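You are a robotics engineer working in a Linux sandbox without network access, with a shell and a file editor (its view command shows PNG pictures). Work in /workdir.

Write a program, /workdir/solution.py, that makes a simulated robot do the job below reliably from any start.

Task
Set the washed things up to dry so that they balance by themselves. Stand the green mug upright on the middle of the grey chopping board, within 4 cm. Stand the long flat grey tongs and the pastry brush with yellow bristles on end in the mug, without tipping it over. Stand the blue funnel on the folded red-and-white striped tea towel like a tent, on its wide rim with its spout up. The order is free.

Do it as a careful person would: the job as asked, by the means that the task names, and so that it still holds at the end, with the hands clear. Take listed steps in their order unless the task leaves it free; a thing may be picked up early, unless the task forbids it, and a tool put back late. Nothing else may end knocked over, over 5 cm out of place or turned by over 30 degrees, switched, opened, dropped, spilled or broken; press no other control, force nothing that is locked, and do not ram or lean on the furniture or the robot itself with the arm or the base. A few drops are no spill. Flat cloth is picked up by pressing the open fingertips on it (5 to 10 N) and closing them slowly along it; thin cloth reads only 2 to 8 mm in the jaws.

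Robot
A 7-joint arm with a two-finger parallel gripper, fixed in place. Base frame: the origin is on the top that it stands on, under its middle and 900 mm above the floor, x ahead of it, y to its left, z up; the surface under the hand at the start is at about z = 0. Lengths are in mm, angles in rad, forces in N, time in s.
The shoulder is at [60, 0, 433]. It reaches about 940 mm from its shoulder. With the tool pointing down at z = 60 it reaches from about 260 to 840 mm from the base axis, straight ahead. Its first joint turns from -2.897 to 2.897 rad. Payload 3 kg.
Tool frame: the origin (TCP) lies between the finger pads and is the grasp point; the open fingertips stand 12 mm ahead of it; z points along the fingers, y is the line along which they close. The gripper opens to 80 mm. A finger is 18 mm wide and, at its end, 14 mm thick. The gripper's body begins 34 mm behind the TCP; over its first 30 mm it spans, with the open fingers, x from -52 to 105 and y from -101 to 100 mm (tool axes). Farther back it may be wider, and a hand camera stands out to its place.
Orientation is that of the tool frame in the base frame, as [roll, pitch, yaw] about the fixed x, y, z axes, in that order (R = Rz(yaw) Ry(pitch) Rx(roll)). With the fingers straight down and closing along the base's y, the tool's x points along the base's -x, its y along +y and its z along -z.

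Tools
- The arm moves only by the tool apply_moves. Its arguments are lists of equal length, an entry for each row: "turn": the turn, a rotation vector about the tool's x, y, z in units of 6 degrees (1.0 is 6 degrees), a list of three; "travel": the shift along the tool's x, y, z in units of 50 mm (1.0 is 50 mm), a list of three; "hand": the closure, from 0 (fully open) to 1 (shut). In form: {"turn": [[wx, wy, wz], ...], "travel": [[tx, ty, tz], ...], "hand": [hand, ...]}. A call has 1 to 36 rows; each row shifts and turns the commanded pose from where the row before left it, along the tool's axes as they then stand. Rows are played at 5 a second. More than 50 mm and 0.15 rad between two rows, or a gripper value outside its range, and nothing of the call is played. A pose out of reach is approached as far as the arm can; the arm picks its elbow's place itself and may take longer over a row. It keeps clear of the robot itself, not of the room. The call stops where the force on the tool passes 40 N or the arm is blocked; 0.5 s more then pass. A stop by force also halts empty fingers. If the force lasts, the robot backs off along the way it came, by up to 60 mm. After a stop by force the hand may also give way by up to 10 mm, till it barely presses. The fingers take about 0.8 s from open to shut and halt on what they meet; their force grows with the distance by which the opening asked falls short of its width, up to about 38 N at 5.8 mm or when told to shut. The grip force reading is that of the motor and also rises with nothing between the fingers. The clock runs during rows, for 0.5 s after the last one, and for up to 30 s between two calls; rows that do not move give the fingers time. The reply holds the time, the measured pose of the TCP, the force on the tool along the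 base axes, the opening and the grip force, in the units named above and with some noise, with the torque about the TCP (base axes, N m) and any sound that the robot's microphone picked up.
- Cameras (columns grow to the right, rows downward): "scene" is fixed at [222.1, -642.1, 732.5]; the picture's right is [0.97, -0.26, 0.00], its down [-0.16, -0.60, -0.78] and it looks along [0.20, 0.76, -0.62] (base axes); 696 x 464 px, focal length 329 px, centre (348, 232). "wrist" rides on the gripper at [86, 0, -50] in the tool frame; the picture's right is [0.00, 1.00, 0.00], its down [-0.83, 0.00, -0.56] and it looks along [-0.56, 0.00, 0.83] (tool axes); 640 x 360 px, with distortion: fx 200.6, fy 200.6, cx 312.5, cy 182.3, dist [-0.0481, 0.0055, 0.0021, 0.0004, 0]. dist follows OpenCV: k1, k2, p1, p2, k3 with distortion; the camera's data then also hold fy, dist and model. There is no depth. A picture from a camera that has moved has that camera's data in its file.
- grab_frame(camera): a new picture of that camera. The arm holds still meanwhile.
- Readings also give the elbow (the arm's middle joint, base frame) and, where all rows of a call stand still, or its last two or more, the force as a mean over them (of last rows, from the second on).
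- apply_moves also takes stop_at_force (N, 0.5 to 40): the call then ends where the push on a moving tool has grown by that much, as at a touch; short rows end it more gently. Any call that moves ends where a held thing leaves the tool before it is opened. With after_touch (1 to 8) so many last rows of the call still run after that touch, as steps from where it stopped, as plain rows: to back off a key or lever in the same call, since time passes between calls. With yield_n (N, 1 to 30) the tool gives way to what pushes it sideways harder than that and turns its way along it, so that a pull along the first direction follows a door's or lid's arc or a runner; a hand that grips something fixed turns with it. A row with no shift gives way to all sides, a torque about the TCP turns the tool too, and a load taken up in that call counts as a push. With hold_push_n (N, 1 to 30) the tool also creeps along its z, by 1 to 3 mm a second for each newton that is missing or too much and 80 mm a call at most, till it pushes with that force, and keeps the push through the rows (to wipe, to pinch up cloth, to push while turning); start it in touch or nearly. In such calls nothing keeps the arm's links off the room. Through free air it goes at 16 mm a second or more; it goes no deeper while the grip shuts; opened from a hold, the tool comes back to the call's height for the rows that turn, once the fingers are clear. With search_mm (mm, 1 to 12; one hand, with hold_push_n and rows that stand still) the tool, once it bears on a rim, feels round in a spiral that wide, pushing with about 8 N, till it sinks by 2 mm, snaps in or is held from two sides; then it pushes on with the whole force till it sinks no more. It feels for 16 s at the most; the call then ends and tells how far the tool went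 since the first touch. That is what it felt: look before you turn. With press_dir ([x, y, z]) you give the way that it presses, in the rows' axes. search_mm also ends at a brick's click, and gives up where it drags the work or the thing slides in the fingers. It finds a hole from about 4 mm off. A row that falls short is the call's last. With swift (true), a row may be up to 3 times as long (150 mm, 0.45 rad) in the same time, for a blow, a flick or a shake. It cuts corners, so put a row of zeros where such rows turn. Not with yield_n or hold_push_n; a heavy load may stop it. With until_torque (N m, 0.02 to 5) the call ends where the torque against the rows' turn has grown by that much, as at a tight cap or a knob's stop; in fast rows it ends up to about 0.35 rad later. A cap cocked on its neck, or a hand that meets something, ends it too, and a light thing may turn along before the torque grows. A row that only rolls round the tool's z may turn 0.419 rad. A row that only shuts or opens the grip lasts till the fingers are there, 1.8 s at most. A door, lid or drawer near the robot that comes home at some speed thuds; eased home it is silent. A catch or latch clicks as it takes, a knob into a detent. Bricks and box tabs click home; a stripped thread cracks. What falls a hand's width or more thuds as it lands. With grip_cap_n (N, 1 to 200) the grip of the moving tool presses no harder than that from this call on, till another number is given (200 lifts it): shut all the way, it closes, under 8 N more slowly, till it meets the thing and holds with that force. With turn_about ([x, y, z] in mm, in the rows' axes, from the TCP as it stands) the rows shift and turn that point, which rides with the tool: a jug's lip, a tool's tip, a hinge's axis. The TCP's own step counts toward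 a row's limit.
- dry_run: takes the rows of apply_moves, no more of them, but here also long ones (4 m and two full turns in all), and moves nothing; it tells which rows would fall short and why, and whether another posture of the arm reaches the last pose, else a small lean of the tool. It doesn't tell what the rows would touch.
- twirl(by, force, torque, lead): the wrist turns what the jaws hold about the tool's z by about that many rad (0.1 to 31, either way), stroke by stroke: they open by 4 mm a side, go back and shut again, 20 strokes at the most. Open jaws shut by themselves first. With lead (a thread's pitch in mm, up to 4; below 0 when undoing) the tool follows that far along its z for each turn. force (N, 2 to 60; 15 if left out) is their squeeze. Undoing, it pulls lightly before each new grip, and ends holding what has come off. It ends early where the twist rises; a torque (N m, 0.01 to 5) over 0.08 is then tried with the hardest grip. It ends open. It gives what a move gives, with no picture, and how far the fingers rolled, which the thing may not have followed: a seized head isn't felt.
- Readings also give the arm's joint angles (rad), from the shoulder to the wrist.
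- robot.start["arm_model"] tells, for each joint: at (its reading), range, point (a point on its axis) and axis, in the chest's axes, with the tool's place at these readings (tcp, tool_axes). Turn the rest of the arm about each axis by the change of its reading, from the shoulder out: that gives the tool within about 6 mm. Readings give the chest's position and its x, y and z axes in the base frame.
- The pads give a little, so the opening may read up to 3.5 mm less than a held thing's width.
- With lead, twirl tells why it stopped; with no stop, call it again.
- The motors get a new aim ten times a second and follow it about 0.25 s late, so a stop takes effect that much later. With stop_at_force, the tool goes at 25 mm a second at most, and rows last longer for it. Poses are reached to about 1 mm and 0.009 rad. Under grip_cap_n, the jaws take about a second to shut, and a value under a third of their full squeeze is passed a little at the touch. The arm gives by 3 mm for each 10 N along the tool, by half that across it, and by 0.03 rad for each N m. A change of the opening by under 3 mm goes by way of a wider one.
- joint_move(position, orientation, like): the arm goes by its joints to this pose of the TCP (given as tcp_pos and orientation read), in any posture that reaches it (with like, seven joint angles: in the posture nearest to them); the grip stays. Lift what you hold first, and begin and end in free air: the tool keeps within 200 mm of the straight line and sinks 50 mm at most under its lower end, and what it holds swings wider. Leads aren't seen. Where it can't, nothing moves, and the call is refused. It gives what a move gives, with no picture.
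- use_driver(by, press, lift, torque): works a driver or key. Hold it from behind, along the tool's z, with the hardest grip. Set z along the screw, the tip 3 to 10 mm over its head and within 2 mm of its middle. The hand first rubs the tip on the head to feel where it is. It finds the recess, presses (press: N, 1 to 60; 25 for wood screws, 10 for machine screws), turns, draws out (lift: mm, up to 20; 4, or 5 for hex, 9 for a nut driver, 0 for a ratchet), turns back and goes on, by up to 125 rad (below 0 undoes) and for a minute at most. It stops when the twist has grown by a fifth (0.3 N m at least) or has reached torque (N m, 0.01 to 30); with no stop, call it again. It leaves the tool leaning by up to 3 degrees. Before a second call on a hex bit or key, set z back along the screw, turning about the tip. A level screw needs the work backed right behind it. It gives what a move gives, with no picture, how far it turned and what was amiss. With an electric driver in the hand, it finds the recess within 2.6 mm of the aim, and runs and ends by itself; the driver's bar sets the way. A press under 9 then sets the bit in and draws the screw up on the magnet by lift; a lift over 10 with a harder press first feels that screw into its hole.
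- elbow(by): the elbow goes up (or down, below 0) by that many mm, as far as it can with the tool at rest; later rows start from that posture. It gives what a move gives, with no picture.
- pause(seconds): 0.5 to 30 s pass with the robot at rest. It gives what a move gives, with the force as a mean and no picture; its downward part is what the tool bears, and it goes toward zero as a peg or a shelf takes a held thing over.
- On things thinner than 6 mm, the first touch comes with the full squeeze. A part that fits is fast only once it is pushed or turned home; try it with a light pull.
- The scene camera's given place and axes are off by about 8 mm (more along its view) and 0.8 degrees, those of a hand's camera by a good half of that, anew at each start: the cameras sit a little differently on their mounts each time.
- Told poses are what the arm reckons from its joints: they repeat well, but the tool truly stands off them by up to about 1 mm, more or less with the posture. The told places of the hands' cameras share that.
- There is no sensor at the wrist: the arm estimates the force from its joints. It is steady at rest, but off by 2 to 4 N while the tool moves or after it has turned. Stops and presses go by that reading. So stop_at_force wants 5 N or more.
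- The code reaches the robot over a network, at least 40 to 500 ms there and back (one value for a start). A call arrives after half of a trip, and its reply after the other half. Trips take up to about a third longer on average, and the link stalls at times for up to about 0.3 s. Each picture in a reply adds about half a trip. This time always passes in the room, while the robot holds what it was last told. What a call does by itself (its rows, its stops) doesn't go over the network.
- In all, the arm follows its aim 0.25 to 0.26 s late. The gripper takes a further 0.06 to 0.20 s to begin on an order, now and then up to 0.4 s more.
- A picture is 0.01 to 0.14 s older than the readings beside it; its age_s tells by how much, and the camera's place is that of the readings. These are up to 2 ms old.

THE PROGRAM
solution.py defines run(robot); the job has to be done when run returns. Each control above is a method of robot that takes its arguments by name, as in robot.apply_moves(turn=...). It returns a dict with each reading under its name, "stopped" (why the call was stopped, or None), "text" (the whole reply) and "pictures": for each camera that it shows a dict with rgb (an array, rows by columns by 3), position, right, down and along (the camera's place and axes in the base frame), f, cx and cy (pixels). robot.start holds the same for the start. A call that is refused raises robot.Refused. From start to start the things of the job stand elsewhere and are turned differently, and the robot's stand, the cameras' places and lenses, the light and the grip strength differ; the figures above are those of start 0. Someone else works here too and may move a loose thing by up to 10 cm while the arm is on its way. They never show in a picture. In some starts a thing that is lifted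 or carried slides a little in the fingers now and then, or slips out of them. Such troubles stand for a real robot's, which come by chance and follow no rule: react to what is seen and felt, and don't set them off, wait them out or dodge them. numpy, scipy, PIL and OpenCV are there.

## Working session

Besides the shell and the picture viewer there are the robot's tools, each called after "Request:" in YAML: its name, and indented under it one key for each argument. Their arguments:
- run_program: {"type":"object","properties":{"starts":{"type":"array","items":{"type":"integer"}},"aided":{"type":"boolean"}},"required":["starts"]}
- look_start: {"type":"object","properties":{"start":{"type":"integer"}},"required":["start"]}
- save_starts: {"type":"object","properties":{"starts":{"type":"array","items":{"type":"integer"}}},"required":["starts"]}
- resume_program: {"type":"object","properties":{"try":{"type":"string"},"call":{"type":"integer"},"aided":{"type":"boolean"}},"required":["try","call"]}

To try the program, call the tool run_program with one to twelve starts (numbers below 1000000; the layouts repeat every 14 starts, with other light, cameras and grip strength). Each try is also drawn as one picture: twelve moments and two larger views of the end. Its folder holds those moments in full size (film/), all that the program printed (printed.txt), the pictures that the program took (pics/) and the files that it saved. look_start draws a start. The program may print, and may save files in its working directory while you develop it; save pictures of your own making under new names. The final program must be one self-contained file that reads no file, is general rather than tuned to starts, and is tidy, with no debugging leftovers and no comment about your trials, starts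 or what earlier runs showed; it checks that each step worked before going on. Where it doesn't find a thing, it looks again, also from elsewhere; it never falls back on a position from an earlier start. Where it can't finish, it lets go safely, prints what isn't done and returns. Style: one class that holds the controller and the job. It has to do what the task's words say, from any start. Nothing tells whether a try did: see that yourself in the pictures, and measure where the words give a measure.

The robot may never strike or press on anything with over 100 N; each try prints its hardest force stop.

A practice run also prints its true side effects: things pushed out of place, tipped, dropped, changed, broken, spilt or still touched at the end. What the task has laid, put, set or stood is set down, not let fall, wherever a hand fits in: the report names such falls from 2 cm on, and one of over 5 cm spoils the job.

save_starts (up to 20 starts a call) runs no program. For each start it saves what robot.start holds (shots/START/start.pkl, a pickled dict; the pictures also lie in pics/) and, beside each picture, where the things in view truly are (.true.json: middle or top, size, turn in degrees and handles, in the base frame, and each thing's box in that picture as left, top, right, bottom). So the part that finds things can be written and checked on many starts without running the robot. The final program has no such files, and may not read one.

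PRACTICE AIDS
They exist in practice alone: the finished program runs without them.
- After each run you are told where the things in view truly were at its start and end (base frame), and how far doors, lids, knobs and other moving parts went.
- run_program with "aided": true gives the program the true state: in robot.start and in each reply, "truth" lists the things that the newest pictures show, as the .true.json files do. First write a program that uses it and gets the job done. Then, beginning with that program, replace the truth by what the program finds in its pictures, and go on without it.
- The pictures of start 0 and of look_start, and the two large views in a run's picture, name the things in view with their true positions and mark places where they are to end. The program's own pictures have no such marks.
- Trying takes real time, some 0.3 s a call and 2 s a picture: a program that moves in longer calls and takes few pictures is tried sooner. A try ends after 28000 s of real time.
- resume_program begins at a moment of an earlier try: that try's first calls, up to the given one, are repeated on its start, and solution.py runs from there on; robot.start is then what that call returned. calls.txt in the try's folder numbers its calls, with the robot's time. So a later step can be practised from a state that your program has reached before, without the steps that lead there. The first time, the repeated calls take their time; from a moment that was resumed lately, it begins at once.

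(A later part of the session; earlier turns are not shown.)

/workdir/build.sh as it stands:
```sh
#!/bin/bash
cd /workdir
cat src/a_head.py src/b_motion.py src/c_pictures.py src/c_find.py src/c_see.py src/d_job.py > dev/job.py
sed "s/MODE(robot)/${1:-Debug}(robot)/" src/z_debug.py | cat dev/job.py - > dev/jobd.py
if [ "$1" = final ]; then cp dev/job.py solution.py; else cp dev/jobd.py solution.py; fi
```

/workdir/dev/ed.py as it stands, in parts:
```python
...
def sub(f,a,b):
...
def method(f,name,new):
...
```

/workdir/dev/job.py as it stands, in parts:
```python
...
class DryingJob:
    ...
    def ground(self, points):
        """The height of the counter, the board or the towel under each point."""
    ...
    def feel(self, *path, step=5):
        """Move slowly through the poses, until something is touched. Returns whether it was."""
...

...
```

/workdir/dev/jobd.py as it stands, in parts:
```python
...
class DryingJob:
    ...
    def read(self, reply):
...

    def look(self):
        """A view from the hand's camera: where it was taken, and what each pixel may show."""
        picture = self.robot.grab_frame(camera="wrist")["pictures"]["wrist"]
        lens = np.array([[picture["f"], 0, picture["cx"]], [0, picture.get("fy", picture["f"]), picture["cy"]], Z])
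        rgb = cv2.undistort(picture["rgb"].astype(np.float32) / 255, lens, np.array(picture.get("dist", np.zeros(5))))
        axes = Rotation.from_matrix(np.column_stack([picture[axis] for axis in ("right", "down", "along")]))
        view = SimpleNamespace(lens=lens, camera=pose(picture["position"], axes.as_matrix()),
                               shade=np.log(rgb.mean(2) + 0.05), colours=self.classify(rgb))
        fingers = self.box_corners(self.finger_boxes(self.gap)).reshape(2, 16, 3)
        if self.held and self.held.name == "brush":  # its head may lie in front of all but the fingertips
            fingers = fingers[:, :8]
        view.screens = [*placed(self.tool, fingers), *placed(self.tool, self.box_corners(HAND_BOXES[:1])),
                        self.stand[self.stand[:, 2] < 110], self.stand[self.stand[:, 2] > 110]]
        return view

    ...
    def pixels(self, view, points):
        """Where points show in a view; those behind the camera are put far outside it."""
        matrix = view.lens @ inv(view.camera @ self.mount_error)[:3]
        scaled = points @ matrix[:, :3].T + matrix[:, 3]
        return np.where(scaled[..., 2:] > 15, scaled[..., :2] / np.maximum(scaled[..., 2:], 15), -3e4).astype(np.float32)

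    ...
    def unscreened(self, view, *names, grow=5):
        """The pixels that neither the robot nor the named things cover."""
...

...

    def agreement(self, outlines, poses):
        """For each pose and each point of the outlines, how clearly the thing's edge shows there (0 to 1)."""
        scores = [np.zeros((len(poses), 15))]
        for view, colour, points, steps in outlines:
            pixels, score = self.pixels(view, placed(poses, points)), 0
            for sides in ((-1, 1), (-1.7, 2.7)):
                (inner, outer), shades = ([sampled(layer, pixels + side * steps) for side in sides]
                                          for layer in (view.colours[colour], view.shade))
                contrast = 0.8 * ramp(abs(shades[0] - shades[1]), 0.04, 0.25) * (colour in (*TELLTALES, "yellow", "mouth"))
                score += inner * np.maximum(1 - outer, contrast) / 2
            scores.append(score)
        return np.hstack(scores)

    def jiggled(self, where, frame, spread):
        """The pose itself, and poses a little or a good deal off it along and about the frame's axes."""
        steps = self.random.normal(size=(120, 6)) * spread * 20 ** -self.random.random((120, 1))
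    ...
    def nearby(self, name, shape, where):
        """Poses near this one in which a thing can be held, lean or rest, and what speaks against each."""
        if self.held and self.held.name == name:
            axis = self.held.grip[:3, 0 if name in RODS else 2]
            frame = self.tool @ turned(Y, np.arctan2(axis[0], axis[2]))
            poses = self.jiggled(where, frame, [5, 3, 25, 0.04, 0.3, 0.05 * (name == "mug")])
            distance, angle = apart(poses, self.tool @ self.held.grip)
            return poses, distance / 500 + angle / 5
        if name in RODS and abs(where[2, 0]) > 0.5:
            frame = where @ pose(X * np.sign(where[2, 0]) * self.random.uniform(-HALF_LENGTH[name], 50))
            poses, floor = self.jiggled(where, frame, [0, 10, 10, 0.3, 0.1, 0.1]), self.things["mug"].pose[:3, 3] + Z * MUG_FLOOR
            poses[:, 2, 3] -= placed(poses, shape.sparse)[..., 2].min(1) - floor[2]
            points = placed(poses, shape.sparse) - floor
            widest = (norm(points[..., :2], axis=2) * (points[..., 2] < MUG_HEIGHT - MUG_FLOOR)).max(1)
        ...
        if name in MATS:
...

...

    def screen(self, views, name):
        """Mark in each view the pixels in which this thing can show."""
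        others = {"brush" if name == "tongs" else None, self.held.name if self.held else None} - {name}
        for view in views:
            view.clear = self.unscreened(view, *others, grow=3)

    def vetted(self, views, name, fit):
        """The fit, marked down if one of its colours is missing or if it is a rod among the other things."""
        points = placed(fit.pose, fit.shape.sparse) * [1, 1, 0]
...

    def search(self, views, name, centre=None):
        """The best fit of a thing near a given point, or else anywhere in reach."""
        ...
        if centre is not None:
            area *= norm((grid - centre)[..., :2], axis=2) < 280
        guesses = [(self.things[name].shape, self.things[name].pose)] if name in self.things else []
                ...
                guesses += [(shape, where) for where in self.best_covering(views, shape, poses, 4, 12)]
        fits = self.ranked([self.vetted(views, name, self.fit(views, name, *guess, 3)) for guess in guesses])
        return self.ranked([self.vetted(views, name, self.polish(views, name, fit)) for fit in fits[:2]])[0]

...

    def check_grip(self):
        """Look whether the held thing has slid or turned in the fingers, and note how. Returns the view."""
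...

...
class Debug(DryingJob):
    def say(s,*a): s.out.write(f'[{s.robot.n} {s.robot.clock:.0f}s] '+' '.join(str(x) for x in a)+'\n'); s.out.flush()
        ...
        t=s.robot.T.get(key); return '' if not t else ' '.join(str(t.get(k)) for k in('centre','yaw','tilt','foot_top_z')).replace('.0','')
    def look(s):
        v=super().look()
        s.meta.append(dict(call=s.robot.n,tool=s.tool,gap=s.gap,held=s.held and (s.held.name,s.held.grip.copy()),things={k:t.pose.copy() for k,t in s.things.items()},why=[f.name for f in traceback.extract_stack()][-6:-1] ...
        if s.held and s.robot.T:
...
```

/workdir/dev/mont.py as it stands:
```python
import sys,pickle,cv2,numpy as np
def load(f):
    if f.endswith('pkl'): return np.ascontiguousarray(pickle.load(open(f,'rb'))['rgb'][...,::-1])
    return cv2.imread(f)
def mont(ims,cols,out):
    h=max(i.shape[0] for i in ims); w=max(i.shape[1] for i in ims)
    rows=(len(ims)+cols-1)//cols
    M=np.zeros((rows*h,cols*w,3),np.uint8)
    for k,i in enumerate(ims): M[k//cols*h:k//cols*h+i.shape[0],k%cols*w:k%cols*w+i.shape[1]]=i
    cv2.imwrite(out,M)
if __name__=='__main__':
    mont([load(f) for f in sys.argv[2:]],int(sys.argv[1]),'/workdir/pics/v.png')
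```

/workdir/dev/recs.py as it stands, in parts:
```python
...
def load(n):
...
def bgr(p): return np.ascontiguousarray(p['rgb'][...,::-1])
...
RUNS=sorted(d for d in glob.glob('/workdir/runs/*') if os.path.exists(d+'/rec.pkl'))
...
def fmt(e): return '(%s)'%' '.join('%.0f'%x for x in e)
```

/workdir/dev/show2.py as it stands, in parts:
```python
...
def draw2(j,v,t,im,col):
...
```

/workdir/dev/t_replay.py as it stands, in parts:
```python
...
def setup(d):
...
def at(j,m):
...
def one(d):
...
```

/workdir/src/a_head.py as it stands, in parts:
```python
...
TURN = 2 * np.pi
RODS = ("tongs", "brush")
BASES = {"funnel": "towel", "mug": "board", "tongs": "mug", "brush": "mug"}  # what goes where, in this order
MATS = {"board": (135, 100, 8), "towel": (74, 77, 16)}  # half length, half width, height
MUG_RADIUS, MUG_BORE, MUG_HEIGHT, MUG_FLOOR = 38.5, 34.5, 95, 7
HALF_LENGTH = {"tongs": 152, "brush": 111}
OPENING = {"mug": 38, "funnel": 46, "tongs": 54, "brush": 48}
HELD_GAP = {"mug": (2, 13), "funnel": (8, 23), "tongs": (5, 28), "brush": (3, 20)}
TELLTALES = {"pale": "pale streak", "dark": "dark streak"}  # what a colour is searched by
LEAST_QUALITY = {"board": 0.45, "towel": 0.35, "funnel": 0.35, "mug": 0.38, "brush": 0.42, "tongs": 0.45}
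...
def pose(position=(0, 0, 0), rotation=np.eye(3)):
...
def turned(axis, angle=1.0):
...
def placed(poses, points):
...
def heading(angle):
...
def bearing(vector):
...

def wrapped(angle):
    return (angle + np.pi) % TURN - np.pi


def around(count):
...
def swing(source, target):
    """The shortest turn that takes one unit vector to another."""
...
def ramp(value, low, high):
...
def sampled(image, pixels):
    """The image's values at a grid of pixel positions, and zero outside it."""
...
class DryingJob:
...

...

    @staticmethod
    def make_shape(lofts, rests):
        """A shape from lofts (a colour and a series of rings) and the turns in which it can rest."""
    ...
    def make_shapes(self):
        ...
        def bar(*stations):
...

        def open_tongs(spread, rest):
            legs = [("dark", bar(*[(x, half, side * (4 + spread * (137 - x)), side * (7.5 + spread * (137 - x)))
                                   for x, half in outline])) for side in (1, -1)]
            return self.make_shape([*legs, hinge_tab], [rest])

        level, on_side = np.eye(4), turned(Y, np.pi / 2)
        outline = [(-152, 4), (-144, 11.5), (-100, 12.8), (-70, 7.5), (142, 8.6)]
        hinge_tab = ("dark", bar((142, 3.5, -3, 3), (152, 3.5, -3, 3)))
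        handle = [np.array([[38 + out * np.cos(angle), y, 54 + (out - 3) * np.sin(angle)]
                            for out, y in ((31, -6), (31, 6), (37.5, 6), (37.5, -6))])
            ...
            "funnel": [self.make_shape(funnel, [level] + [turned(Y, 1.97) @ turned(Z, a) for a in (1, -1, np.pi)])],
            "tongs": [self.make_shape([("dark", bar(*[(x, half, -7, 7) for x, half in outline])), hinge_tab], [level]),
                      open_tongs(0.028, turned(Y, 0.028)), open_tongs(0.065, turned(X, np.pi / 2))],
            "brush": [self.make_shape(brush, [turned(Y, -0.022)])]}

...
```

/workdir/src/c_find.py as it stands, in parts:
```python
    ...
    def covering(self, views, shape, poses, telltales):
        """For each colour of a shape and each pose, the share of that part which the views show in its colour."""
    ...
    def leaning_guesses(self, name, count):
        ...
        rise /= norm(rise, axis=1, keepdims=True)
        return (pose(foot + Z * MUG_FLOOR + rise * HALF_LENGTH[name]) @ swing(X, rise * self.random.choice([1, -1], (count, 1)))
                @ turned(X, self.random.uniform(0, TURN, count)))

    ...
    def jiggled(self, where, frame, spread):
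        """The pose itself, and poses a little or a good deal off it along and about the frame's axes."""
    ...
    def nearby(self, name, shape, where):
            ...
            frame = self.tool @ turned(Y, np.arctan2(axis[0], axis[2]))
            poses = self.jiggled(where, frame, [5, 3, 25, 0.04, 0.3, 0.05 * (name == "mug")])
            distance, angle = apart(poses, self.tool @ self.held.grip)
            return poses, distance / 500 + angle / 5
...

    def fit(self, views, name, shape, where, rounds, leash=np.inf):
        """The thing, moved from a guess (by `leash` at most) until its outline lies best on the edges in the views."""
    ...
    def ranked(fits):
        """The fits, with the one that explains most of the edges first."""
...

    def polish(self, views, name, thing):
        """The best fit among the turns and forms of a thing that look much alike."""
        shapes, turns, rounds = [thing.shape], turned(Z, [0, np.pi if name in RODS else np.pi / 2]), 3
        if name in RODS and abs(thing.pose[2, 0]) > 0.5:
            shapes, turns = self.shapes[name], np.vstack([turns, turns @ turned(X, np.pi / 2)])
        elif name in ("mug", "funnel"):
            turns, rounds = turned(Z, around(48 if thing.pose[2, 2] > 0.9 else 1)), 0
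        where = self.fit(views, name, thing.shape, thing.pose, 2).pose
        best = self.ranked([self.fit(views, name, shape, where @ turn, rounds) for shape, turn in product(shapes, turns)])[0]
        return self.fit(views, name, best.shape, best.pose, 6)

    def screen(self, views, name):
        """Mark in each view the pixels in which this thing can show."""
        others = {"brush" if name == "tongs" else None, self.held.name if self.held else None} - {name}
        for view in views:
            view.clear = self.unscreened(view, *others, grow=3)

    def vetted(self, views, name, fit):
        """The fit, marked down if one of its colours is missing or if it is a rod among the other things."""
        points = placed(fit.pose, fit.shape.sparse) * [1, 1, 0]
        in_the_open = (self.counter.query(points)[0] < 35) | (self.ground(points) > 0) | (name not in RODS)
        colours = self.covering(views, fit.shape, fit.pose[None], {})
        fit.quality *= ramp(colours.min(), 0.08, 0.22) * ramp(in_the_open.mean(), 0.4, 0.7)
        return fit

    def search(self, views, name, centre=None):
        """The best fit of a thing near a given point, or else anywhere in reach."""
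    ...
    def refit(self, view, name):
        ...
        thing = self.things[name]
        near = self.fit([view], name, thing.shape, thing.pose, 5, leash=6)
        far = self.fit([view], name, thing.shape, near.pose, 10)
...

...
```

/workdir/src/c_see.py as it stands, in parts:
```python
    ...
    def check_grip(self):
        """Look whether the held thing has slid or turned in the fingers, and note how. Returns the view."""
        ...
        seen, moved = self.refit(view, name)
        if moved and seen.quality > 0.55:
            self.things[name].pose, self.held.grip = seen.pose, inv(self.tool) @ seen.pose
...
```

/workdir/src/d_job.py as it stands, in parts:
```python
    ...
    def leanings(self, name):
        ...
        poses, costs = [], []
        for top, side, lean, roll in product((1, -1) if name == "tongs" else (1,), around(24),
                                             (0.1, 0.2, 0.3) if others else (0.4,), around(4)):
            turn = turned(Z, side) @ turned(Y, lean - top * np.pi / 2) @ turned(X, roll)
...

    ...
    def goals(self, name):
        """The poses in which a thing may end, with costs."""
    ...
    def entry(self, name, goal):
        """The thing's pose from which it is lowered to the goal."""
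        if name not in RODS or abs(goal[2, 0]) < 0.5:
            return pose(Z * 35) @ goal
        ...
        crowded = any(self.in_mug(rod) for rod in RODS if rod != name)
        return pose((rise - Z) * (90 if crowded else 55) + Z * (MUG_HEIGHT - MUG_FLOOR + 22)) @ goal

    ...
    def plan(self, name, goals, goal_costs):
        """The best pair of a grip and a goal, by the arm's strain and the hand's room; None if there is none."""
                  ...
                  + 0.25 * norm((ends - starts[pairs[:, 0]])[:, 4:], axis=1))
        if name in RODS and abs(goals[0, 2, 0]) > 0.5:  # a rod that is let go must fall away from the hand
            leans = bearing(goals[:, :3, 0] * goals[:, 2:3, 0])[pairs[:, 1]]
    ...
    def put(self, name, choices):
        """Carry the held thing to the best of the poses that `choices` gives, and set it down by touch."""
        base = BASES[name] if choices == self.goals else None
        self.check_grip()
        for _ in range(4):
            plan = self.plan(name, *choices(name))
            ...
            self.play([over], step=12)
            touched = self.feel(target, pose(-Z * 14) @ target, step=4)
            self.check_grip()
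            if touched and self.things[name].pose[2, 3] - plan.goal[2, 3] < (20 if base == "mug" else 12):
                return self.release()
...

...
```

```bash
cd /workdir && export OMP_NUM_THREADS=1 && python - <<'E'
import sys; sys.path.insert(0,'dev')
from ed import *
sub('a_head.py','''        def open_tongs(spread, rest):
            legs = [("dark", bar(*[(x, half, side * (4 + spread * (137 - x)), side * (7.5 + spread * (137 - x)))
                                   for x, half in outline])) for side in (1, -1)]
            return self.make_shape([*legs, hinge_tab], [rest])

        level, on_side = np.eye(4), turned(Y, np.pi / 2)
        outline = [(-152, 4), (-144, 11.5), (-100, 12.8), (-70, 7.5), (142, 8.6)]
''','''        def open_tongs(spread, rest):
            outer = shut + spread * (137 - along)
            legs = [("dark", bar(*zip(along, across, side * (outer - leg), side * outer))) for side in (1, -1)]
            return self.make_shape([*legs, hinge_tab], [rest])

        level, on_side = np.eye(4), turned(Y, np.pi / 2)
        along, across, shut, leg = np.array([(-152, 4, 3, 3), (-144, 11.5, 3, 3), (-100, 12.8, 4, 3),
                                             (-70, 7.5, 5.5, 4), (0, 7.9, 7.3, 5.5), (142, 8.6, 7.5, 5.5)]).T
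''')
sub('a_head.py','''[self.make_shape([("dark", bar(*[(x, half, -7, 7) for x, half in outline])), hinge_tab], [level]),
                      open_tongs(0.028, turned(Y, 0.028)), open_tongs(0.065, turned(X, np.pi / 2))],''','''[self.make_shape([("dark", bar(*zip(along, across, -shut, shut))), hinge_tab], [level]),
                      open_tongs(0.035, turned(Y, 0.025)), open_tongs(0.072, turned(X, np.pi / 2))],''')
method('c_find.py','polish','''    def polish(self, views, name, thing):
        """The best fit among the turns and forms of a thing that look much alike."""
        where = self.fit(views, name, thing.shape, thing.pose, 2).pose
        if name not in RODS:
            count = 4 if name in MATS else 48 if where[2, 2] > 0.9 else 1
            guesses = [(thing.shape, where @ turn) for turn in turned(Z, around(count))]
        elif abs(where[2, 0]) > 0.5:
            guesses = [(shape, where @ flip @ roll) for shape, flip, roll in
                       product(self.shapes[name], turned(Z, around(2)), turned(X, around(2) / 2))]
        else:
            guesses = [(shape, pose(where[:3, 3] * [1, 1, 0]) @ turn @ shape.rests[0]) for shape, turn in
                       product(self.shapes[name], turned(Z, bearing(where[:3, 0]) + around(2)))]
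        best = self.ranked([self.fit(views, name, *guess, 5 * (len(guesses) < 20)) for guess in guesses])[0]
        return self.fit(views, name, best.shape, best.pose, 8)
''')
sub('c_find.py','''            poses = self.jiggled(where, frame, [5, 3, 25, 0.04, 0.3, 0.05 * (name == "mug")])
''','''            slide = 25 * (name != "tongs")  # the tongs look the same wherever along them they are held
            poses = self.jiggled(where, frame, [5, 3, slide, 0.04, 0.3, 0.05 * (name == "mug")])
''')
sub('c_find.py','''        near = self.fit([view], name, thing.shape, thing.pose, 5, leash=6)''','''        near = self.fit([view], name, thing.shape, thing.pose, 6, leash=12 if name == "tongs" else 6)''')
sub('c_see.py','if moved and seen.quality > 0.55:','if moved and seen.quality > LEAST_QUALITY[name] + 0.1:')
sub('d_job.py','Z * (MUG_HEIGHT - MUG_FLOOR + 22)','Z * (MUG_HEIGHT - MUG_FLOOR + 32)')
sub('d_job.py','''            touched = self.feel(target, pose(-Z * 14) @ target, step=4)
            self.check_grip()
            if touched and self.things[name].pose[2, 3] - plan.goal[2, 3] < (20 if base == "mug" else 12):''','''            touched = self.feel(target, pose(-Z * leeway) @ target, step=4)
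            self.check_grip()
            if touched and self.things[name].pose[2, 3] - plan.goal[2, 3] < leeway:''')
sub('d_job.py','''        base = BASES[name] if choices == self.goals else None
''','''        base = BASES[name] if choices == self.goals else None
        leeway = 35 if base == "mug" else 14
''')
E
./build.sh Debug; (python dev/t_survey.py | sed 's/00._start[0-9]* 0 [0-9]*s; //g'; python dev/t_replay.py held | sed 's/ \[[^]]*\]//g'; python dev/t_replay.py inspect) 2>&1 | tail -52
```

```text
007_start149 tow 0.69 (-1 4 0 -0) 0 9s; 008_start27 mug 0.72 (1 -0 -0 22) 0 10s; 008_start38 ton 0.87 (-5 -1 0 1) 0 12s; 009_start154 tow 0.55 (2 -1 0 -0) 0 10s; 009_start155 fun 0.59 (-0 0 -0 -4) 0 10s; 009_start158 tow 0.79 (-3 4 0 -0) 0 10s; 009_start160 0 10s
[[0.56, 0.55, 0.0, 0.12, 0.94], [1.27, 0.75, 0.0, 0.31, 0.7], [0.48, 0.58, 0.3, 0.38, 0.71], [0.72, 0.63, 0.2, 0.53, 0.81], [1.3, 0.58, 0.2, 1.25, 0.9], [1.25, 0.87, 0.3, 0.36, 0.89]]
140:
141: 22bru 0.58(0 1 1 0)
142:
143: 25bru 0.49(36 1 9 27)! 30bru 0.39(3 1 -1 0)
144: 14mug 0.74(2 0 1 1)!
151: 25bru 0.59(3 -1 -1 1)
146: 26bru 0.56(0 -1 0 2)
148: 15mug 0.54(-4 2 0 0)
149:
152: 22bru 0.77(2 0 -6 11)!
16:
27:
31:
33: 32bru 0.57(1 -1 -4 1)
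38:
7: 6fun 0.76(-1 -1 -20 1)! 7fun 0.78(1 -2 -22 1)! 8fun 0.79(0 0 -23 0)! 9fun 0.81(1 0 -21 1)! 10fun 0.81(1 0 -22 0)! 11fun 0.80(1 1 -23 0)! 12fun 0.80(0 1 -23 0)! 13fun 0.74(0 0 -24 0)! 14fun 0.81(1 0 -23 1)! 15fun 0.82(1 1 -23 0)! 16fun 0.78(1 0 -22 1)! 17fun 0.82(1 -1 -29 0)! 22fun 0.69(1 -1 -10 0)!
154: 26ton 0.59(0 0 0 1) 32bru 0.48(3 0 4 0) 33bru 0.31(5 1 2 1)
155: 69bru 0.35(5 -1 -2 1)
156: 29bru 0.32(5 -1 1 0)
157:
158: 41mug 0.55(-15 -2 -8 10)! 42mug 0.67(-17 -3 -2 13)! 43mug 0.48(-17 -3 -3 16)! 48ton 0.90(0 -4 4 7)! 57bru 0.36(4 4 1 1)
159:
160: 40bru 0.37(6 0 0 0)
140:
141: 24bru^ 0.64(-11 2 -5 2)
142: 27ton^ 0.69(-6 -5 16 165)
143: 22ton^ 0.70(6 -6 10 11) 33ton^ 0.69(4 -4 9 9)
144: 34ton^ 0.70(-1 -2 18 9)
151: 27bru^ 0.61(-24 5 55 129)
146: 19ton^ 0.78(1 1 7 2) 28bru^ 0.54(-1 -4 -2 9)
148:
149: 29ton^ 0.80(1 -1 9 5)
152: 19mug 0.46(-4 0 0 1) 19ton^ 0.70(3 1 7 1) 29mug 0.40(-2 0 0 1) 29bru^ 0.00(6 -18 -4 174) 29ton^ 0.76(1 3 7 2)
16: 19ton^ 0.67(-3 0 12 172)
27: 19ton^ 0.71(4 -8 12 8) 24ton^ 0.66(5 -11 16 13)
31: 24bru^ 0.60(0 10 -2 8) 24ton^ 0.66(5 -5 7 10)
33: 18ton 0.51(-17 0 -1 2) 21ton 0.64(-13 -2 1 2) 24ton 0.61(-13 0 -1 2) 29ton^ 0.55(-7 5 10 170) 34bru^ 0.64(1 7 -5 8) 34ton^ 0.66(-8 8 9 168)
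38: 24ton^ 0.71(2 12 12 7)
7: 34ton^ 0.65(-3 0 15 171) 48bru^ 0.72(0 -7 -3 7)
154: 36ton^ 0.53(-3 -1 12 9)
155: 22ton 0.56(4 3 5 178) 26ton 0.58(4 2 5 178) 30ton 0.58(2 1 5 178) 34ton 0.56(3 3 5 178) 54bru 0.18(159 -64 0 137)
156: 25ton^ 0.70(0 -2 12 4)
157:
158: 23ton 0.69(-6 0 -11 4) 28ton 0.69(-5 0 9 4) 39ton 0.71(-4 0 10 4) 46ton 0.74(-1 0 9 4)
159: 29ton^ 0.67(2 -7 3 2) 34ton^ 0.65(0 2 11 8)
160: 29ton^ 0.57(-8 -6 9 173)
```

```bash
cd /workdir && export OMP_NUM_THREADS=1 && cat dev/show3.py && python dev/show3.py 151:27:mug,brush 152:29:mug,brush
```

```text
import sys; sys.path.insert(0,'dev')
from show2 import *
ims=[]
for a in sys.argv[1:]:
    d,i,ns=a.split(':'); r,j=setup(int(d)); M=r['meta']; i=int(i); k=i
    while M[k-1]['why']==M[i]['why'] and i-k<2: k-=1
    vs=[at(j,m) for m in M[k:i+1]]; I=[v.bgr.copy() for v in vs]
    for n in ns.split(','):
        f=j.things[n]=j.search(vs,n,j.things[n].pose[:3,3]); print(a,n,round(f.quality,2),f.length,fmt(err(n,f,M[i]['T'])))
        for v,im in zip(vs,I): draw2(j,v,f,im,None)
    ims+=[cv2.resize(im,None,fx=.8,fy=.8,interpolation=cv2.INTER_AREA) for im in I]
mont(ims,len(I),'pics/v.png')
151:27:mug,brush mug 0.7 209 (-2 0 -0 -0)
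151:27:mug,brush brush 0.59 211 (-25 4 54 130)
152:29:mug,brush mug 0.4 198 (-2 0 -0 1)
152:29:mug,brush brush 0.54 213 (2 5 2 5)
```

View /workdir/pics/v.png

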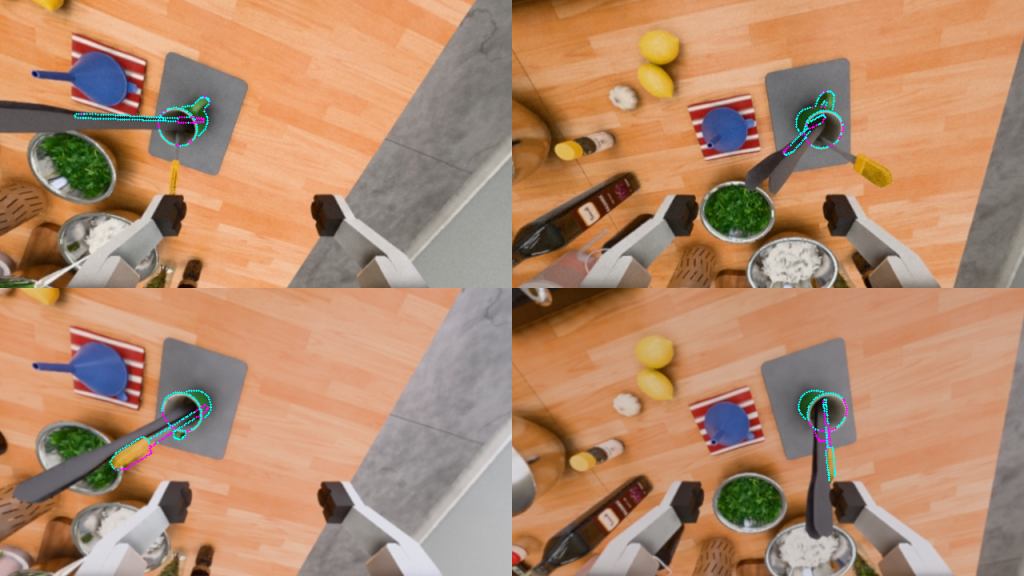

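```bash
cd /workdir && export OMP_NUM_THREADS=1 && python - <<'E'
import sys; sys.path.insert(0,'dev')
from ed import *
method('c_find.py','vetted','''    def vetted(self, views, name, fit):
        """The fit; that of a rod is marked down if one of its colours is missing or it lies among other things."""
        if name in RODS:
            points = placed(fit.pose, fit.shape.sparse) * [1, 1, 0]
            in_the_open = (self.counter.query(points)[0] < 35) | (self.ground(points) > 0) | (abs(fit.pose[2, 0]) > 0.5)
            colours = self.covering(views, fit.shape, fit.pose[None], {})
            fit.quality *= ramp(colours.min(), 0.08, 0.22) * ramp(in_the_open.mean(), 0.4, 0.7)
        return fit
''')
sub('a_head.py','''OPENING = {''','''TOP_ENDS = {"tongs": (1, -1), "brush": (1,)}  # the ends of a rod, along its x, that may stand out of the mug
OPENING = {''')
sub('c_find.py','''        return (pose(foot + Z * MUG_FLOOR + rise * HALF_LENGTH[name]) @ swing(X, rise * self.random.choice([1, -1], (count, 1)))
                @ turned(X, self.random.uniform(0, TURN, count)))''','''        tops, rolls = self.random.choice(TOP_ENDS[name], (count, 1)), self.random.uniform(0, TURN, count)
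        return pose(foot + Z * MUG_FLOOR + rise * HALF_LENGTH[name]) @ swing(X, rise * tops) @ turned(X, rolls)''')
sub('d_job.py','''product((1, -1) if name == "tongs" else (1,), around(24),
                                             (0.1, 0.2, 0.3) if others else (0.4,), around(4)):''','''product(TOP_ENDS[name], around(24), (0.1, 0.2, 0.3) if others else (0.4,), around(4)):''')
E
./build.sh Debug; python dev/show3.py 151:27:mug,brush 152:29:mug,brush; python dev/show2.py 143:25:brush 154:33:brush 156:29:brush 160:40:brush; cp pics/v.png pics/v1.png
python - <<'E'
import cv2,glob,sys
sys.path.insert(0,'/workdir/dev')
from mont import mont
ims=[]
for n in (154,156,158,160):
    f=sorted(glob.glob(f'/workdir/runs/009_start{n}/film/*')); print(len(f),f[-3:])
E
```

```text
151:27:mug,brush mug 0.7 209 (-2 0 -0 -0)
151:27:mug,brush brush 0.57 202 (1 1 -1 4)
152:29:mug,brush mug 0.61 198 (-2 0 -0 1)
152:29:mug,brush brush 0.24 216 (-5 -16 10 175)
12 ['/workdir/runs/009_start154/film/09_151s.png', '/workdir/runs/009_start154/film/10_189s.png', '/workdir/runs/009_start154/film/11_207s.png']
12 ['/workdir/runs/009_start156/film/09_166s.png', '/workdir/runs/009_start156/film/10_186s.png', '/workdir/runs/009_start156/film/11_200s.png']
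12 ['/workdir/runs/009_start158/film/09_235s.png', '/workdir/runs/009_start158/film/10_284s.png', '/workdir/runs/009_start158/film/11_324s.png']
12 ['/workdir/runs/009_start160/film/09_200s.png', '/workdir/runs/009_start160/film/10_223s.png', '/workdir/runs/009_start160/film/11_250s.png']
```

View /workdir/pics/v1.png

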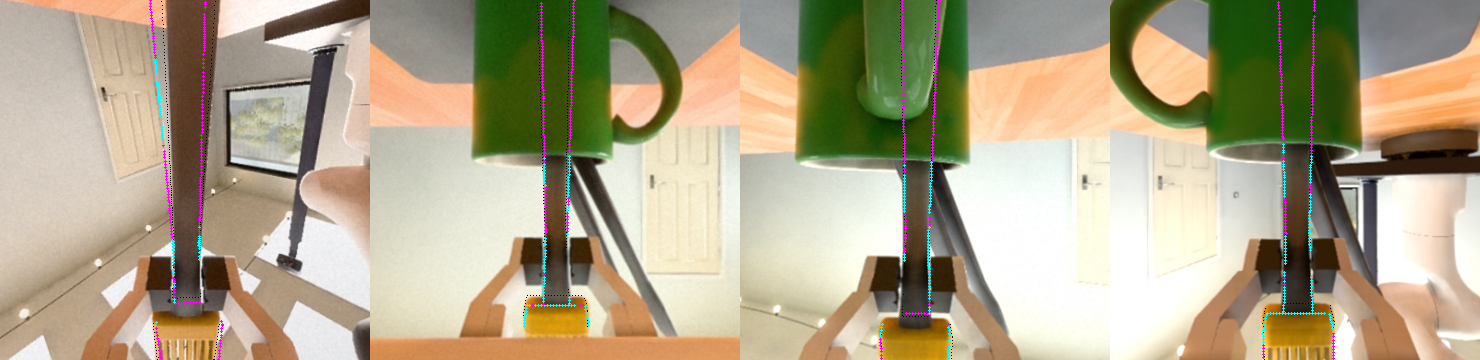

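```bash
cd /workdir && export OMP_NUM_THREADS=1 && python - <<'E'
import sys; sys.path.insert(0,'dev')
from ed import *
s=open('src/c_find.py').read()
a=s.index('    @staticmethod\n    def ranked'); b=s.index('    def polish')
s=s[:a]+s[b:]; open('src/c_find.py','w').write(s)
method('c_find.py','vetted','')
method('c_find.py','polish','''    def credibility(self, views, rod):
        """Zero for a fit that lacks one of the rod's colours or lies among other things, and else up to one."""
        points = placed(rod.pose, rod.shape.sparse) * [1, 1, 0]
        in_the_open = (self.counter.query(points)[0] < 35) | (self.ground(points) > 0) | on_end(rod.pose)
        colours = self.covering(views, rod.shape, rod.pose[None], {})
        return ramp(colours.min(), 0.08, 0.22) * ramp(in_the_open.mean(), 0.4, 0.7)

    def ranked(self, views, name, guesses, rounds):
        """Fits from pairs of a shape and a pose, with the one that explains most of the edges first."""
        fits = [self.fit(views, name, *guess, rounds) for guess in guesses]
        for fit in fits if name in RODS else []:
            fit.quality *= self.credibility(views, fit)
        par = 0.6 * max(fit.quality for fit in fits)
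        return sorted(fits, key=lambda fit: fit.length * (par - fit.quality))

    def lookalikes(self, name, thing):
        """The forms and poses of a thing that look much like this one."""
        where = thing.pose
        if name not in RODS:
            count = 4 if name in MATS else 48 if where[2, 2] > 0.9 else 1
            return [(thing.shape, where @ turn) for turn in turned(Z, around(count))]
        if on_end(where):
            return [(shape, where @ flip @ roll) for shape, flip, roll in
                    product(self.shapes[name], turned(Z, around(len(TOP_ENDS[name]))), turned(X, around(2) / 2))]
        return [(shape, pose(where[:3, 3]) @ turn @ shape.rests[0]) for shape, turn in
                product(self.shapes[name], turned(Z, bearing(where[:3, 0]) + around(2)))]
''')
sub('c_find.py','''        fits = self.ranked([self.vetted(views, name, self.fit(views, name, *guess, 3)) for guess in guesses])
        return self.ranked([self.vetted(views, name, self.polish(views, name, fit)) for fit in fits[:2]])[0]''','''        finalists = []
        for fit in self.ranked(views, name, guesses, 5)[:2]:
            twin = self.ranked(views, name, self.lookalikes(name, fit), 0 if name in ("mug", "funnel") else 5)[0]
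            finalists += [(fit.shape, fit.pose), (twin.shape, twin.pose)]
        return self.ranked(views, name, finalists, 8)[0]''')
sub('a_head.py','def wrapped(angle):','''def on_end(rod):
    return abs(rod[2, 0]) > 0.5


def wrapped(angle):''')
sub('c_find.py','if name in RODS and abs(where[2, 0]) > 0.5:','if name in RODS and on_end(where):')
sub('d_job.py','if name not in RODS or abs(goal[2, 0]) < 0.5:','if name not in RODS or not on_end(goal):')
sub('d_job.py','if name in RODS and abs(goals[0, 2, 0]) > 0.5:','if name in RODS and on_end(goals[0]):')
method('c_find.py','agreement','''    def agreement(self, outlines, poses):
        """For each pose and each point of the outlines, how clearly the thing's edge shows there (0 to 1)."""
        scores = [np.zeros((len(poses), 15))]
        for view, colour, points, steps in outlines:
            pixels, score = self.pixels(view, placed(poses, points)), 0
            shaded = 0.8 * (colour in (*TELLTALES, "yellow", "mouth"))
            mirroring = 0.8 * bool(self.held and colour in TELLTALES)  # close up, a rod takes on any colour
            for sides in ((-1, 1), (-1.7, 2.7)):
                (inner, outer), shades = ([sampled(layer, pixels + side * steps) for side in sides]
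                                          for layer in (view.colours[colour], view.shade))
                contrast = shaded * ramp(abs(shades[0] - shades[1]), 0.04, 0.25)
                score += np.maximum(inner * (1 - outer), np.maximum(inner, mirroring) * contrast) / 2
            scores.append(score)
        return np.hstack(scores)
''')
method('c_find.py','screen','''    def screen(self, views, name):
        """Mark in each view the pixels in which this thing can show."""
        others = {"brush"} if name == "tongs" else set()
        if self.held:
            others |= {self.held.name, "mug"}
        for view in views:
            view.clear = self.unscreened(view, *others - {name}, grow=3)
''')
E
./build.sh Debug
cat > dev/t_bottom.py <<'E'
import sys; sys.path.insert(0,'dev')
from show2 import *
from jobd import *
ims=[]
for d in [d for d in RUNS if any('/'+a+'_' in d for a in sys.argv[1:])]:
    r,j=setup(d)
    for i,m in enumerate(r['meta']):
        if m['held'] and m['held'][0] in RODS:
            P=m['things'][m['held'][0]]
            if on_end(P) and P[2,3]<190:
                v=at(j,m); M=j.things['mug'].pose.copy(); out=[]
                for sh in (np.zeros(3),*(45*heading(around(4)))):
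                    j.things['mug'].pose=pose(sh)@M; j.screen([v],'mug'); f=j.fit([v],'mug',j.shapes['mug'][0],j.things['mug'].pose,6,leash=12)
                    out.append('%.2f/%d'%(f.quality,f.length))
                    if not sh.any(): im=v.bgr.copy(); draw2(j,v,f,im,None); ims.append((f.quality,im[:,130:500]))
                print(d[-3:],i,m['held'][0],*out)
mont([x[1] for x in sorted(ims,key=lambda x:x[0])[:4]],4,'pics/v.png')
E
python dev/t_bottom.py 009
```

```text
154 26 tongs 0.64/172 0.19/178 0.14/228 0.21/155 0.10/127
154 33 brush 0.48/316 0.16/251 0.13/264 0.10/289 0.15/378
155 69 brush 0.47/388 0.09/372 0.17/267 0.09/288 0.18/390
156 22 tongs 0.62/121 0.19/95 0.19/175 0.15/232 0.32/89
156 29 brush 0.66/215 0.20/261 0.47/208 0.06/262 0.31/322
157 27 tongs 0.00/15 0.05/33 0.08/23 0.04/26 0.22/33
157 29 tongs 0.00/15 0.03/23 0.10/22 0.06/17 0.07/26
157 31 tongs 0.00/15 0.10/28 0.06/56 0.15/29 0.08/31
157 33 tongs 0.00/15 0.05/26 0.09/32 0.04/25 0.30/32
157 50 tongs 0.00/15 0.03/17 0.00/15 0.00/15 0.00/15
157 57 brush 0.35/114 0.13/136 0.22/63 0.24/173 0.15/51
158 50 tongs 0.58/294 0.05/318 0.05/291 0.13/155 0.24/164
158 57 brush 0.43/359 0.13/306 0.16/295 0.13/322 0.14/242
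159 26 tongs 0.00/15 0.13/60 0.09/32 0.04/72 0.00/45
159 38 brush 0.59/88 0.08/100 0.25/57 0.39/59 0.19/101
160 26 tongs 0.00/15 0.15/36 0.06/50 0.09/48 0.08/46
160 40 brush 0.52/343 0.21/358 0.11/314 0.21/252 0.11/273
```

View /workdir/pics/v.png

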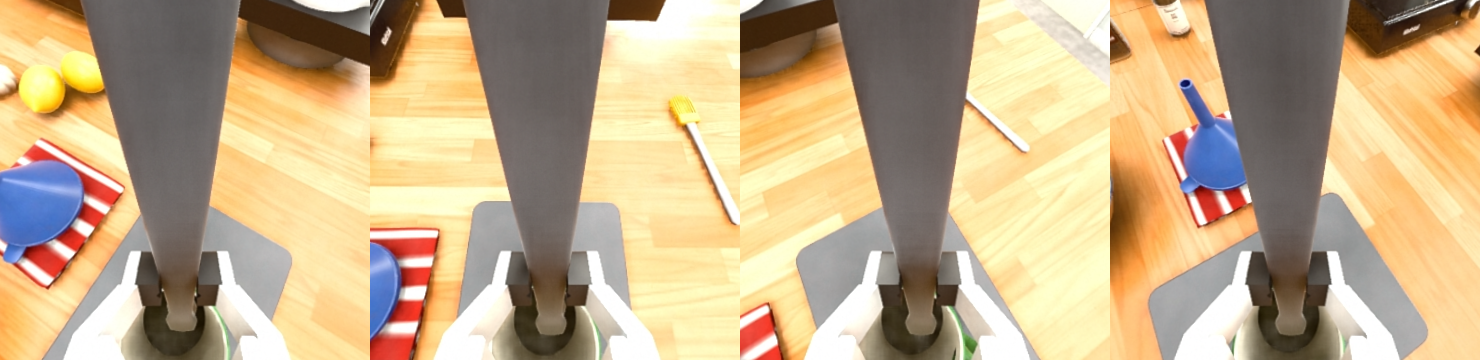

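```bash
cd /workdir && cat dev/calls.py | head -20; python dev/calls.py runs/009_start157 127 135 | cut -c1-220;  python dev/calls.py runs/009_start158 96 102 | cut -c1-220; python - <<'E'
import sys; sys.path.insert(0,'dev')
from recs import *
r=load(158)
for c in range(93,112):
    k,kw,rep,T=r['log'][c-1]
    if k=='grab_frame': print(c,T['mug']['centre'],T['mug']['tilt'],list(rep['pictures']))
E
```

```text
import sys,pickle,numpy as np
r=pickle.load(open(sys.argv[1]+'/rec.pkl','rb'))
for i in range(int(sys.argv[2]),int(sys.argv[3])+1):
    k,kw,rep,T=r['log'][i-1]
    if k=='grab_frame': print(i,k,kw); continue
    print(i,k[:5],len(kw.get('travel',[])),np.sum(kw.get('travel',[[0,0,0]]),0).round(2)*50,kw.get('stop_at_force',''),rep['clock'],rep['tcp_pos'],rep['force'],rep['finger_gap'],rep['grasp_force'],(rep['stopped'] or '')[8:50],[v for a,v in rep.items() if 'sound' in a or 'short' in a or 'hear' in a], np.round(rep['joint angles'],2) if len(sys.argv)>4 else '')
127 apply 8 [-156.5 -155.   195. ]  246.7 [524.9, 251.6, 128.1] [4.7, -3.6, 3.4] 53.5 0.0  [] 
128 grab_frame {'camera': 'wrist'}
129 apply 5 [-33.5  -1.5  88.5]  248.9 [523.6, 249.2, 33.8] [4.0, -3.9, 3.5] 53.5 0.1  [] 
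130 apply 5 [ 2.5  0.5 16.5] 6 250.7 [516.0, 245.3, 19.5] [1.6, 0.5, 0.2] 53.5 0.1  [] 
131 apply 4 [-1.5  0.   3.5] 6 252.2 [516.2, 245.4, 15.9] [0.0, -0.2, -0.9] 53.5 0.0  [] 
132 apply 2 [0 0 0]  254.0 [516.2, 245.3, 16.0] [-0.1, -0.2, -1.1] 0.0 30.6  [] 
133 apply 2 [0 0 0]  255.7 [516.2, 245.3, 15.9] [-0.2, 0.0, -1.2] 54.4 0.0  [] 
134 apply 3 [ -1.5   0.  -19.5]  257.0 [523.6, 249.6, 33.1] [-1.1, -0.6, -2.5] 54.4 0.0  [] 
135 apply 10 [ 161.   142.5 -297.5]  259.8 [417.2, 347.0, 370.8] [-0.9, -1.6, -3.8] 80.0 0.1  [] 
96 grab_frame {'camera': 'wrist'}
97 apply 20 [-14.  100.   -5.5]  172.6 [445.9, -166.1, 59.3] [0.3, 1.4, 0.1] 15.2 38.7  [] 
98 grab_frame {'camera': 'wrist'}
99 apply 2 [ 0.5  0.5 -0. ]  173.9 [445.7, -166.0, 60.3] [0.5, 1.6, -0.1] 15.1 38.7  [] 
100 apply 14 [-15.    0.5  47.5] 6 177.2 [445.8, -165.2, 19.2] [-1.4, -0.9, 1.6] 15.2 39.1 in row 13: the force on the tool changed b [] 
101 grab_frame {'camera': 'wrist'}
102 apply 2 [ 0.  -0.  -0.5]  178.6 [445.5, -164.9, 19.5] [-1.2, -0.5, -0.4] 15.2 39.2  [] 
95 [420.0, -361.0, 56.0] 0 ['wrist']
96 [420.0, -361.0, 56.0] 0 ['wrist']
98 [287.0, -284.0, 49.0] 13 ['wrist']
101 [287.0, -284.0, 49.0] 13 ['wrist']
107 [287.0, -284.0, 49.0] 13 ['wrist']
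109 [287.0, -284.0, 49.0] 13 ['wrist']
111 [287.0, -284.0, 49.0] 13 ['wrist']
```

```bash
cd /workdir && export OMP_NUM_THREADS=1 && python - <<'E'
import sys; sys.path.insert(0,'dev')
from recs import *
from jobd import *
ims=[]
for d in RUNS:
    r=load(d); 
    for i,(k,kw,rep,T) in enumerate(r['log']):
        if 'scene' in rep.get('pictures',{}):
            m=[m for m in r['meta'] if m['call']<=i+1][-1]
            if m['held'] and m['held'][0] in RODS and on_end(m['things'][m['held'][0]]):
                p=rep['pictures']['scene']; c=(m['things']['mug'][:3,3]+Z*50-p['position'])@np.array([p['right'],p['down'],p['along']]).T
                x,y=c[:2]/c[2]*p['f']+[p['cx'],p['cy']]
                ims.append(cv2.getRectSubPix(bgr(p),(140,140),(x,y-15)))
print(len(ims)); mont(ims[:30],10,'pics/v.png')
E
```

```text
34
```

View /workdir/pics/v.png

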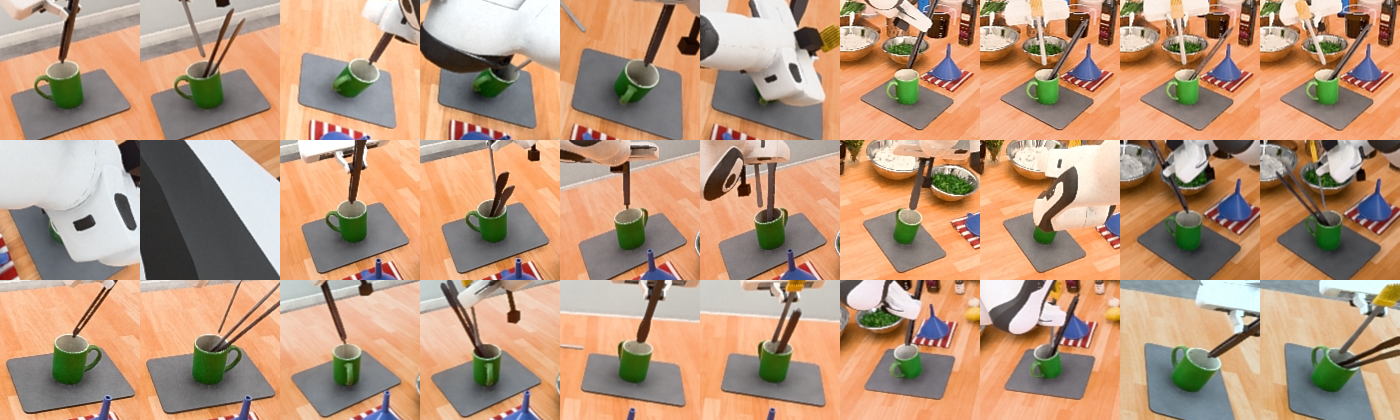

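```bash
cd /workdir && export OMP_NUM_THREADS=1 && python - <<'E'
import sys; sys.path.insert(0,'dev')
from ed import *
sub('c_pictures.py','''    def look(self):
        """A view from the hand's camera: where it was taken, and what each pixel may show."""
        picture = self.robot.grab_frame(camera="wrist")["pictures"]["wrist"]
''','''    def look(self, camera="wrist"):
        """A new view: where it was taken, and what each pixel may show."""
        picture = self.robot.grab_frame(camera=camera)["pictures"][camera]
''')
sub('c_pictures.py','''        view = SimpleNamespace(lens=lens, camera=pose(picture["position"], axes.as_matrix()),
''','''        view = SimpleNamespace(lens=lens, camera=pose(picture["position"], axes.as_matrix()), fixed=camera == "scene",
''')
sub('c_pictures.py','inv(view.camera @ self.mount_error)[:3]','inv(view.camera if view.fixed else view.camera @ self.mount_error)[:3]')
sub('c_find.py','def search(self, views, name, centre=None):','def search(self, views, name, centre=None, radius=280):')
sub('c_find.py','axis=2) < 280','axis=2) < radius')
sub('c_see.py','''    def check_grip(self):''','''    def glimpse(self):
        """Where the fixed camera shows the mug, by that camera's rough reckoning; NaN while it is hidden."""
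        seen = self.search([self.look("scene")], "mug", self.things["mug"].pose[:3, 3], radius=130)
        return seen.pose[:3, 3] if seen.quality > 0.5 else np.full(3, np.nan)

    def check_grip(self):''')
sub('z_debug.py','''    def look(s):
        v=super().look()
''','''    def glimpse(s):
        g=super().glimpse(); s.say('  glimpse',(g-s.things['mug'].pose[:3,3]).round()); return g
    def look(s,camera='wrist'):
        v=super().look(camera)
        if camera=='scene': return v
''')
E
./build.sh Debug; python - <<'E'
import sys; sys.path.insert(0,'dev')
from t_replay import *
from jobd import *
for d in RUNS:
    r,j=setup(d); s=''
    for i,(k,kw,rep,T) in enumerate(r['log']):
        if 'scene' in rep.get('pictures',{}):
            m=[m for m in r['meta'] if m['call']<=i+1][-1]
            if m['held'] and m['held'][0] in RODS:
                at(j,m); j.robot.grab_frame=lambda camera:rep
                f=j.search([j.look('scene')],'mug',j.things['mug'].pose[:3,3],130); s+=' %.2f%s'%(f.quality,fmt((f.pose-j.things['mug'].pose)[:2,3]))
    if s: print(d[-3:],s[:150])
E
```

```text
140  0.74(-9 6) 0.73(-10 3) 0.69(-10 2) 0.68(-10 2)
141  0.66(14 24) 0.66(14 24) 0.67(12 24) 0.67(13 24)
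142  0.71(10 14) 0.66(10 14) 0.61(8 12) 0.38(12 12)
143  0.36(48 43) 0.73(2 13) 0.70(6 11) 0.68(2 11) 0.65(2 13) 0.70(2 12) 0.67(2 12)
144  0.68(-7 -0) 0.32(-8 -0) 0.64(-6 -1) 0.64(-6 -1) 0.12(-422 -94)
151  0.76(12 12) 0.73(11 9) 0.67(11 9) 0.69(11 8)
146  0.72(-4 -16) 0.71(-3 -17) 0.62(-4 -16) 0.62(-3 -14) 0.57(-3 -17)
148  0.75(-2 13) 0.73(-2 13) 0.64(4 13) 0.41(-28 49)
149  0.76(-12 21) 0.76(-12 21) 0.38(-14 19) 0.62(-13 25) 0.43(-11 18) 0.70(-12 19)
152  0.74(9 21) 0.73(8 22) 0.68(8 23) 0.71(8 22) 0.70(8 22) 0.69(8 22)
t16  0.72(-7 4) 0.70(-7 5) 0.67(-9 5) 0.62(-10 3)
t27  0.72(16 26) 0.71(15 23) 0.64(15 20) 0.63(16 22)
t31  0.69(9 -16) 0.69(9 -16) 0.65(6 -13) 0.66(9 -14)
t33  0.68(9 -15) 0.70(9 -15) 0.71(9 -16) 0.66(6 -18) 0.67(9 -15)
t38  0.70(11 23) 0.72(11 23) 0.36(10 22) 0.69(13 22)
rt7  0.26(-4 25) 0.72(-1 21) 0.69(-1 21) 0.41(185 -267) 0.69(-1 21) 0.60(2 16) 0.71(1 17)
```

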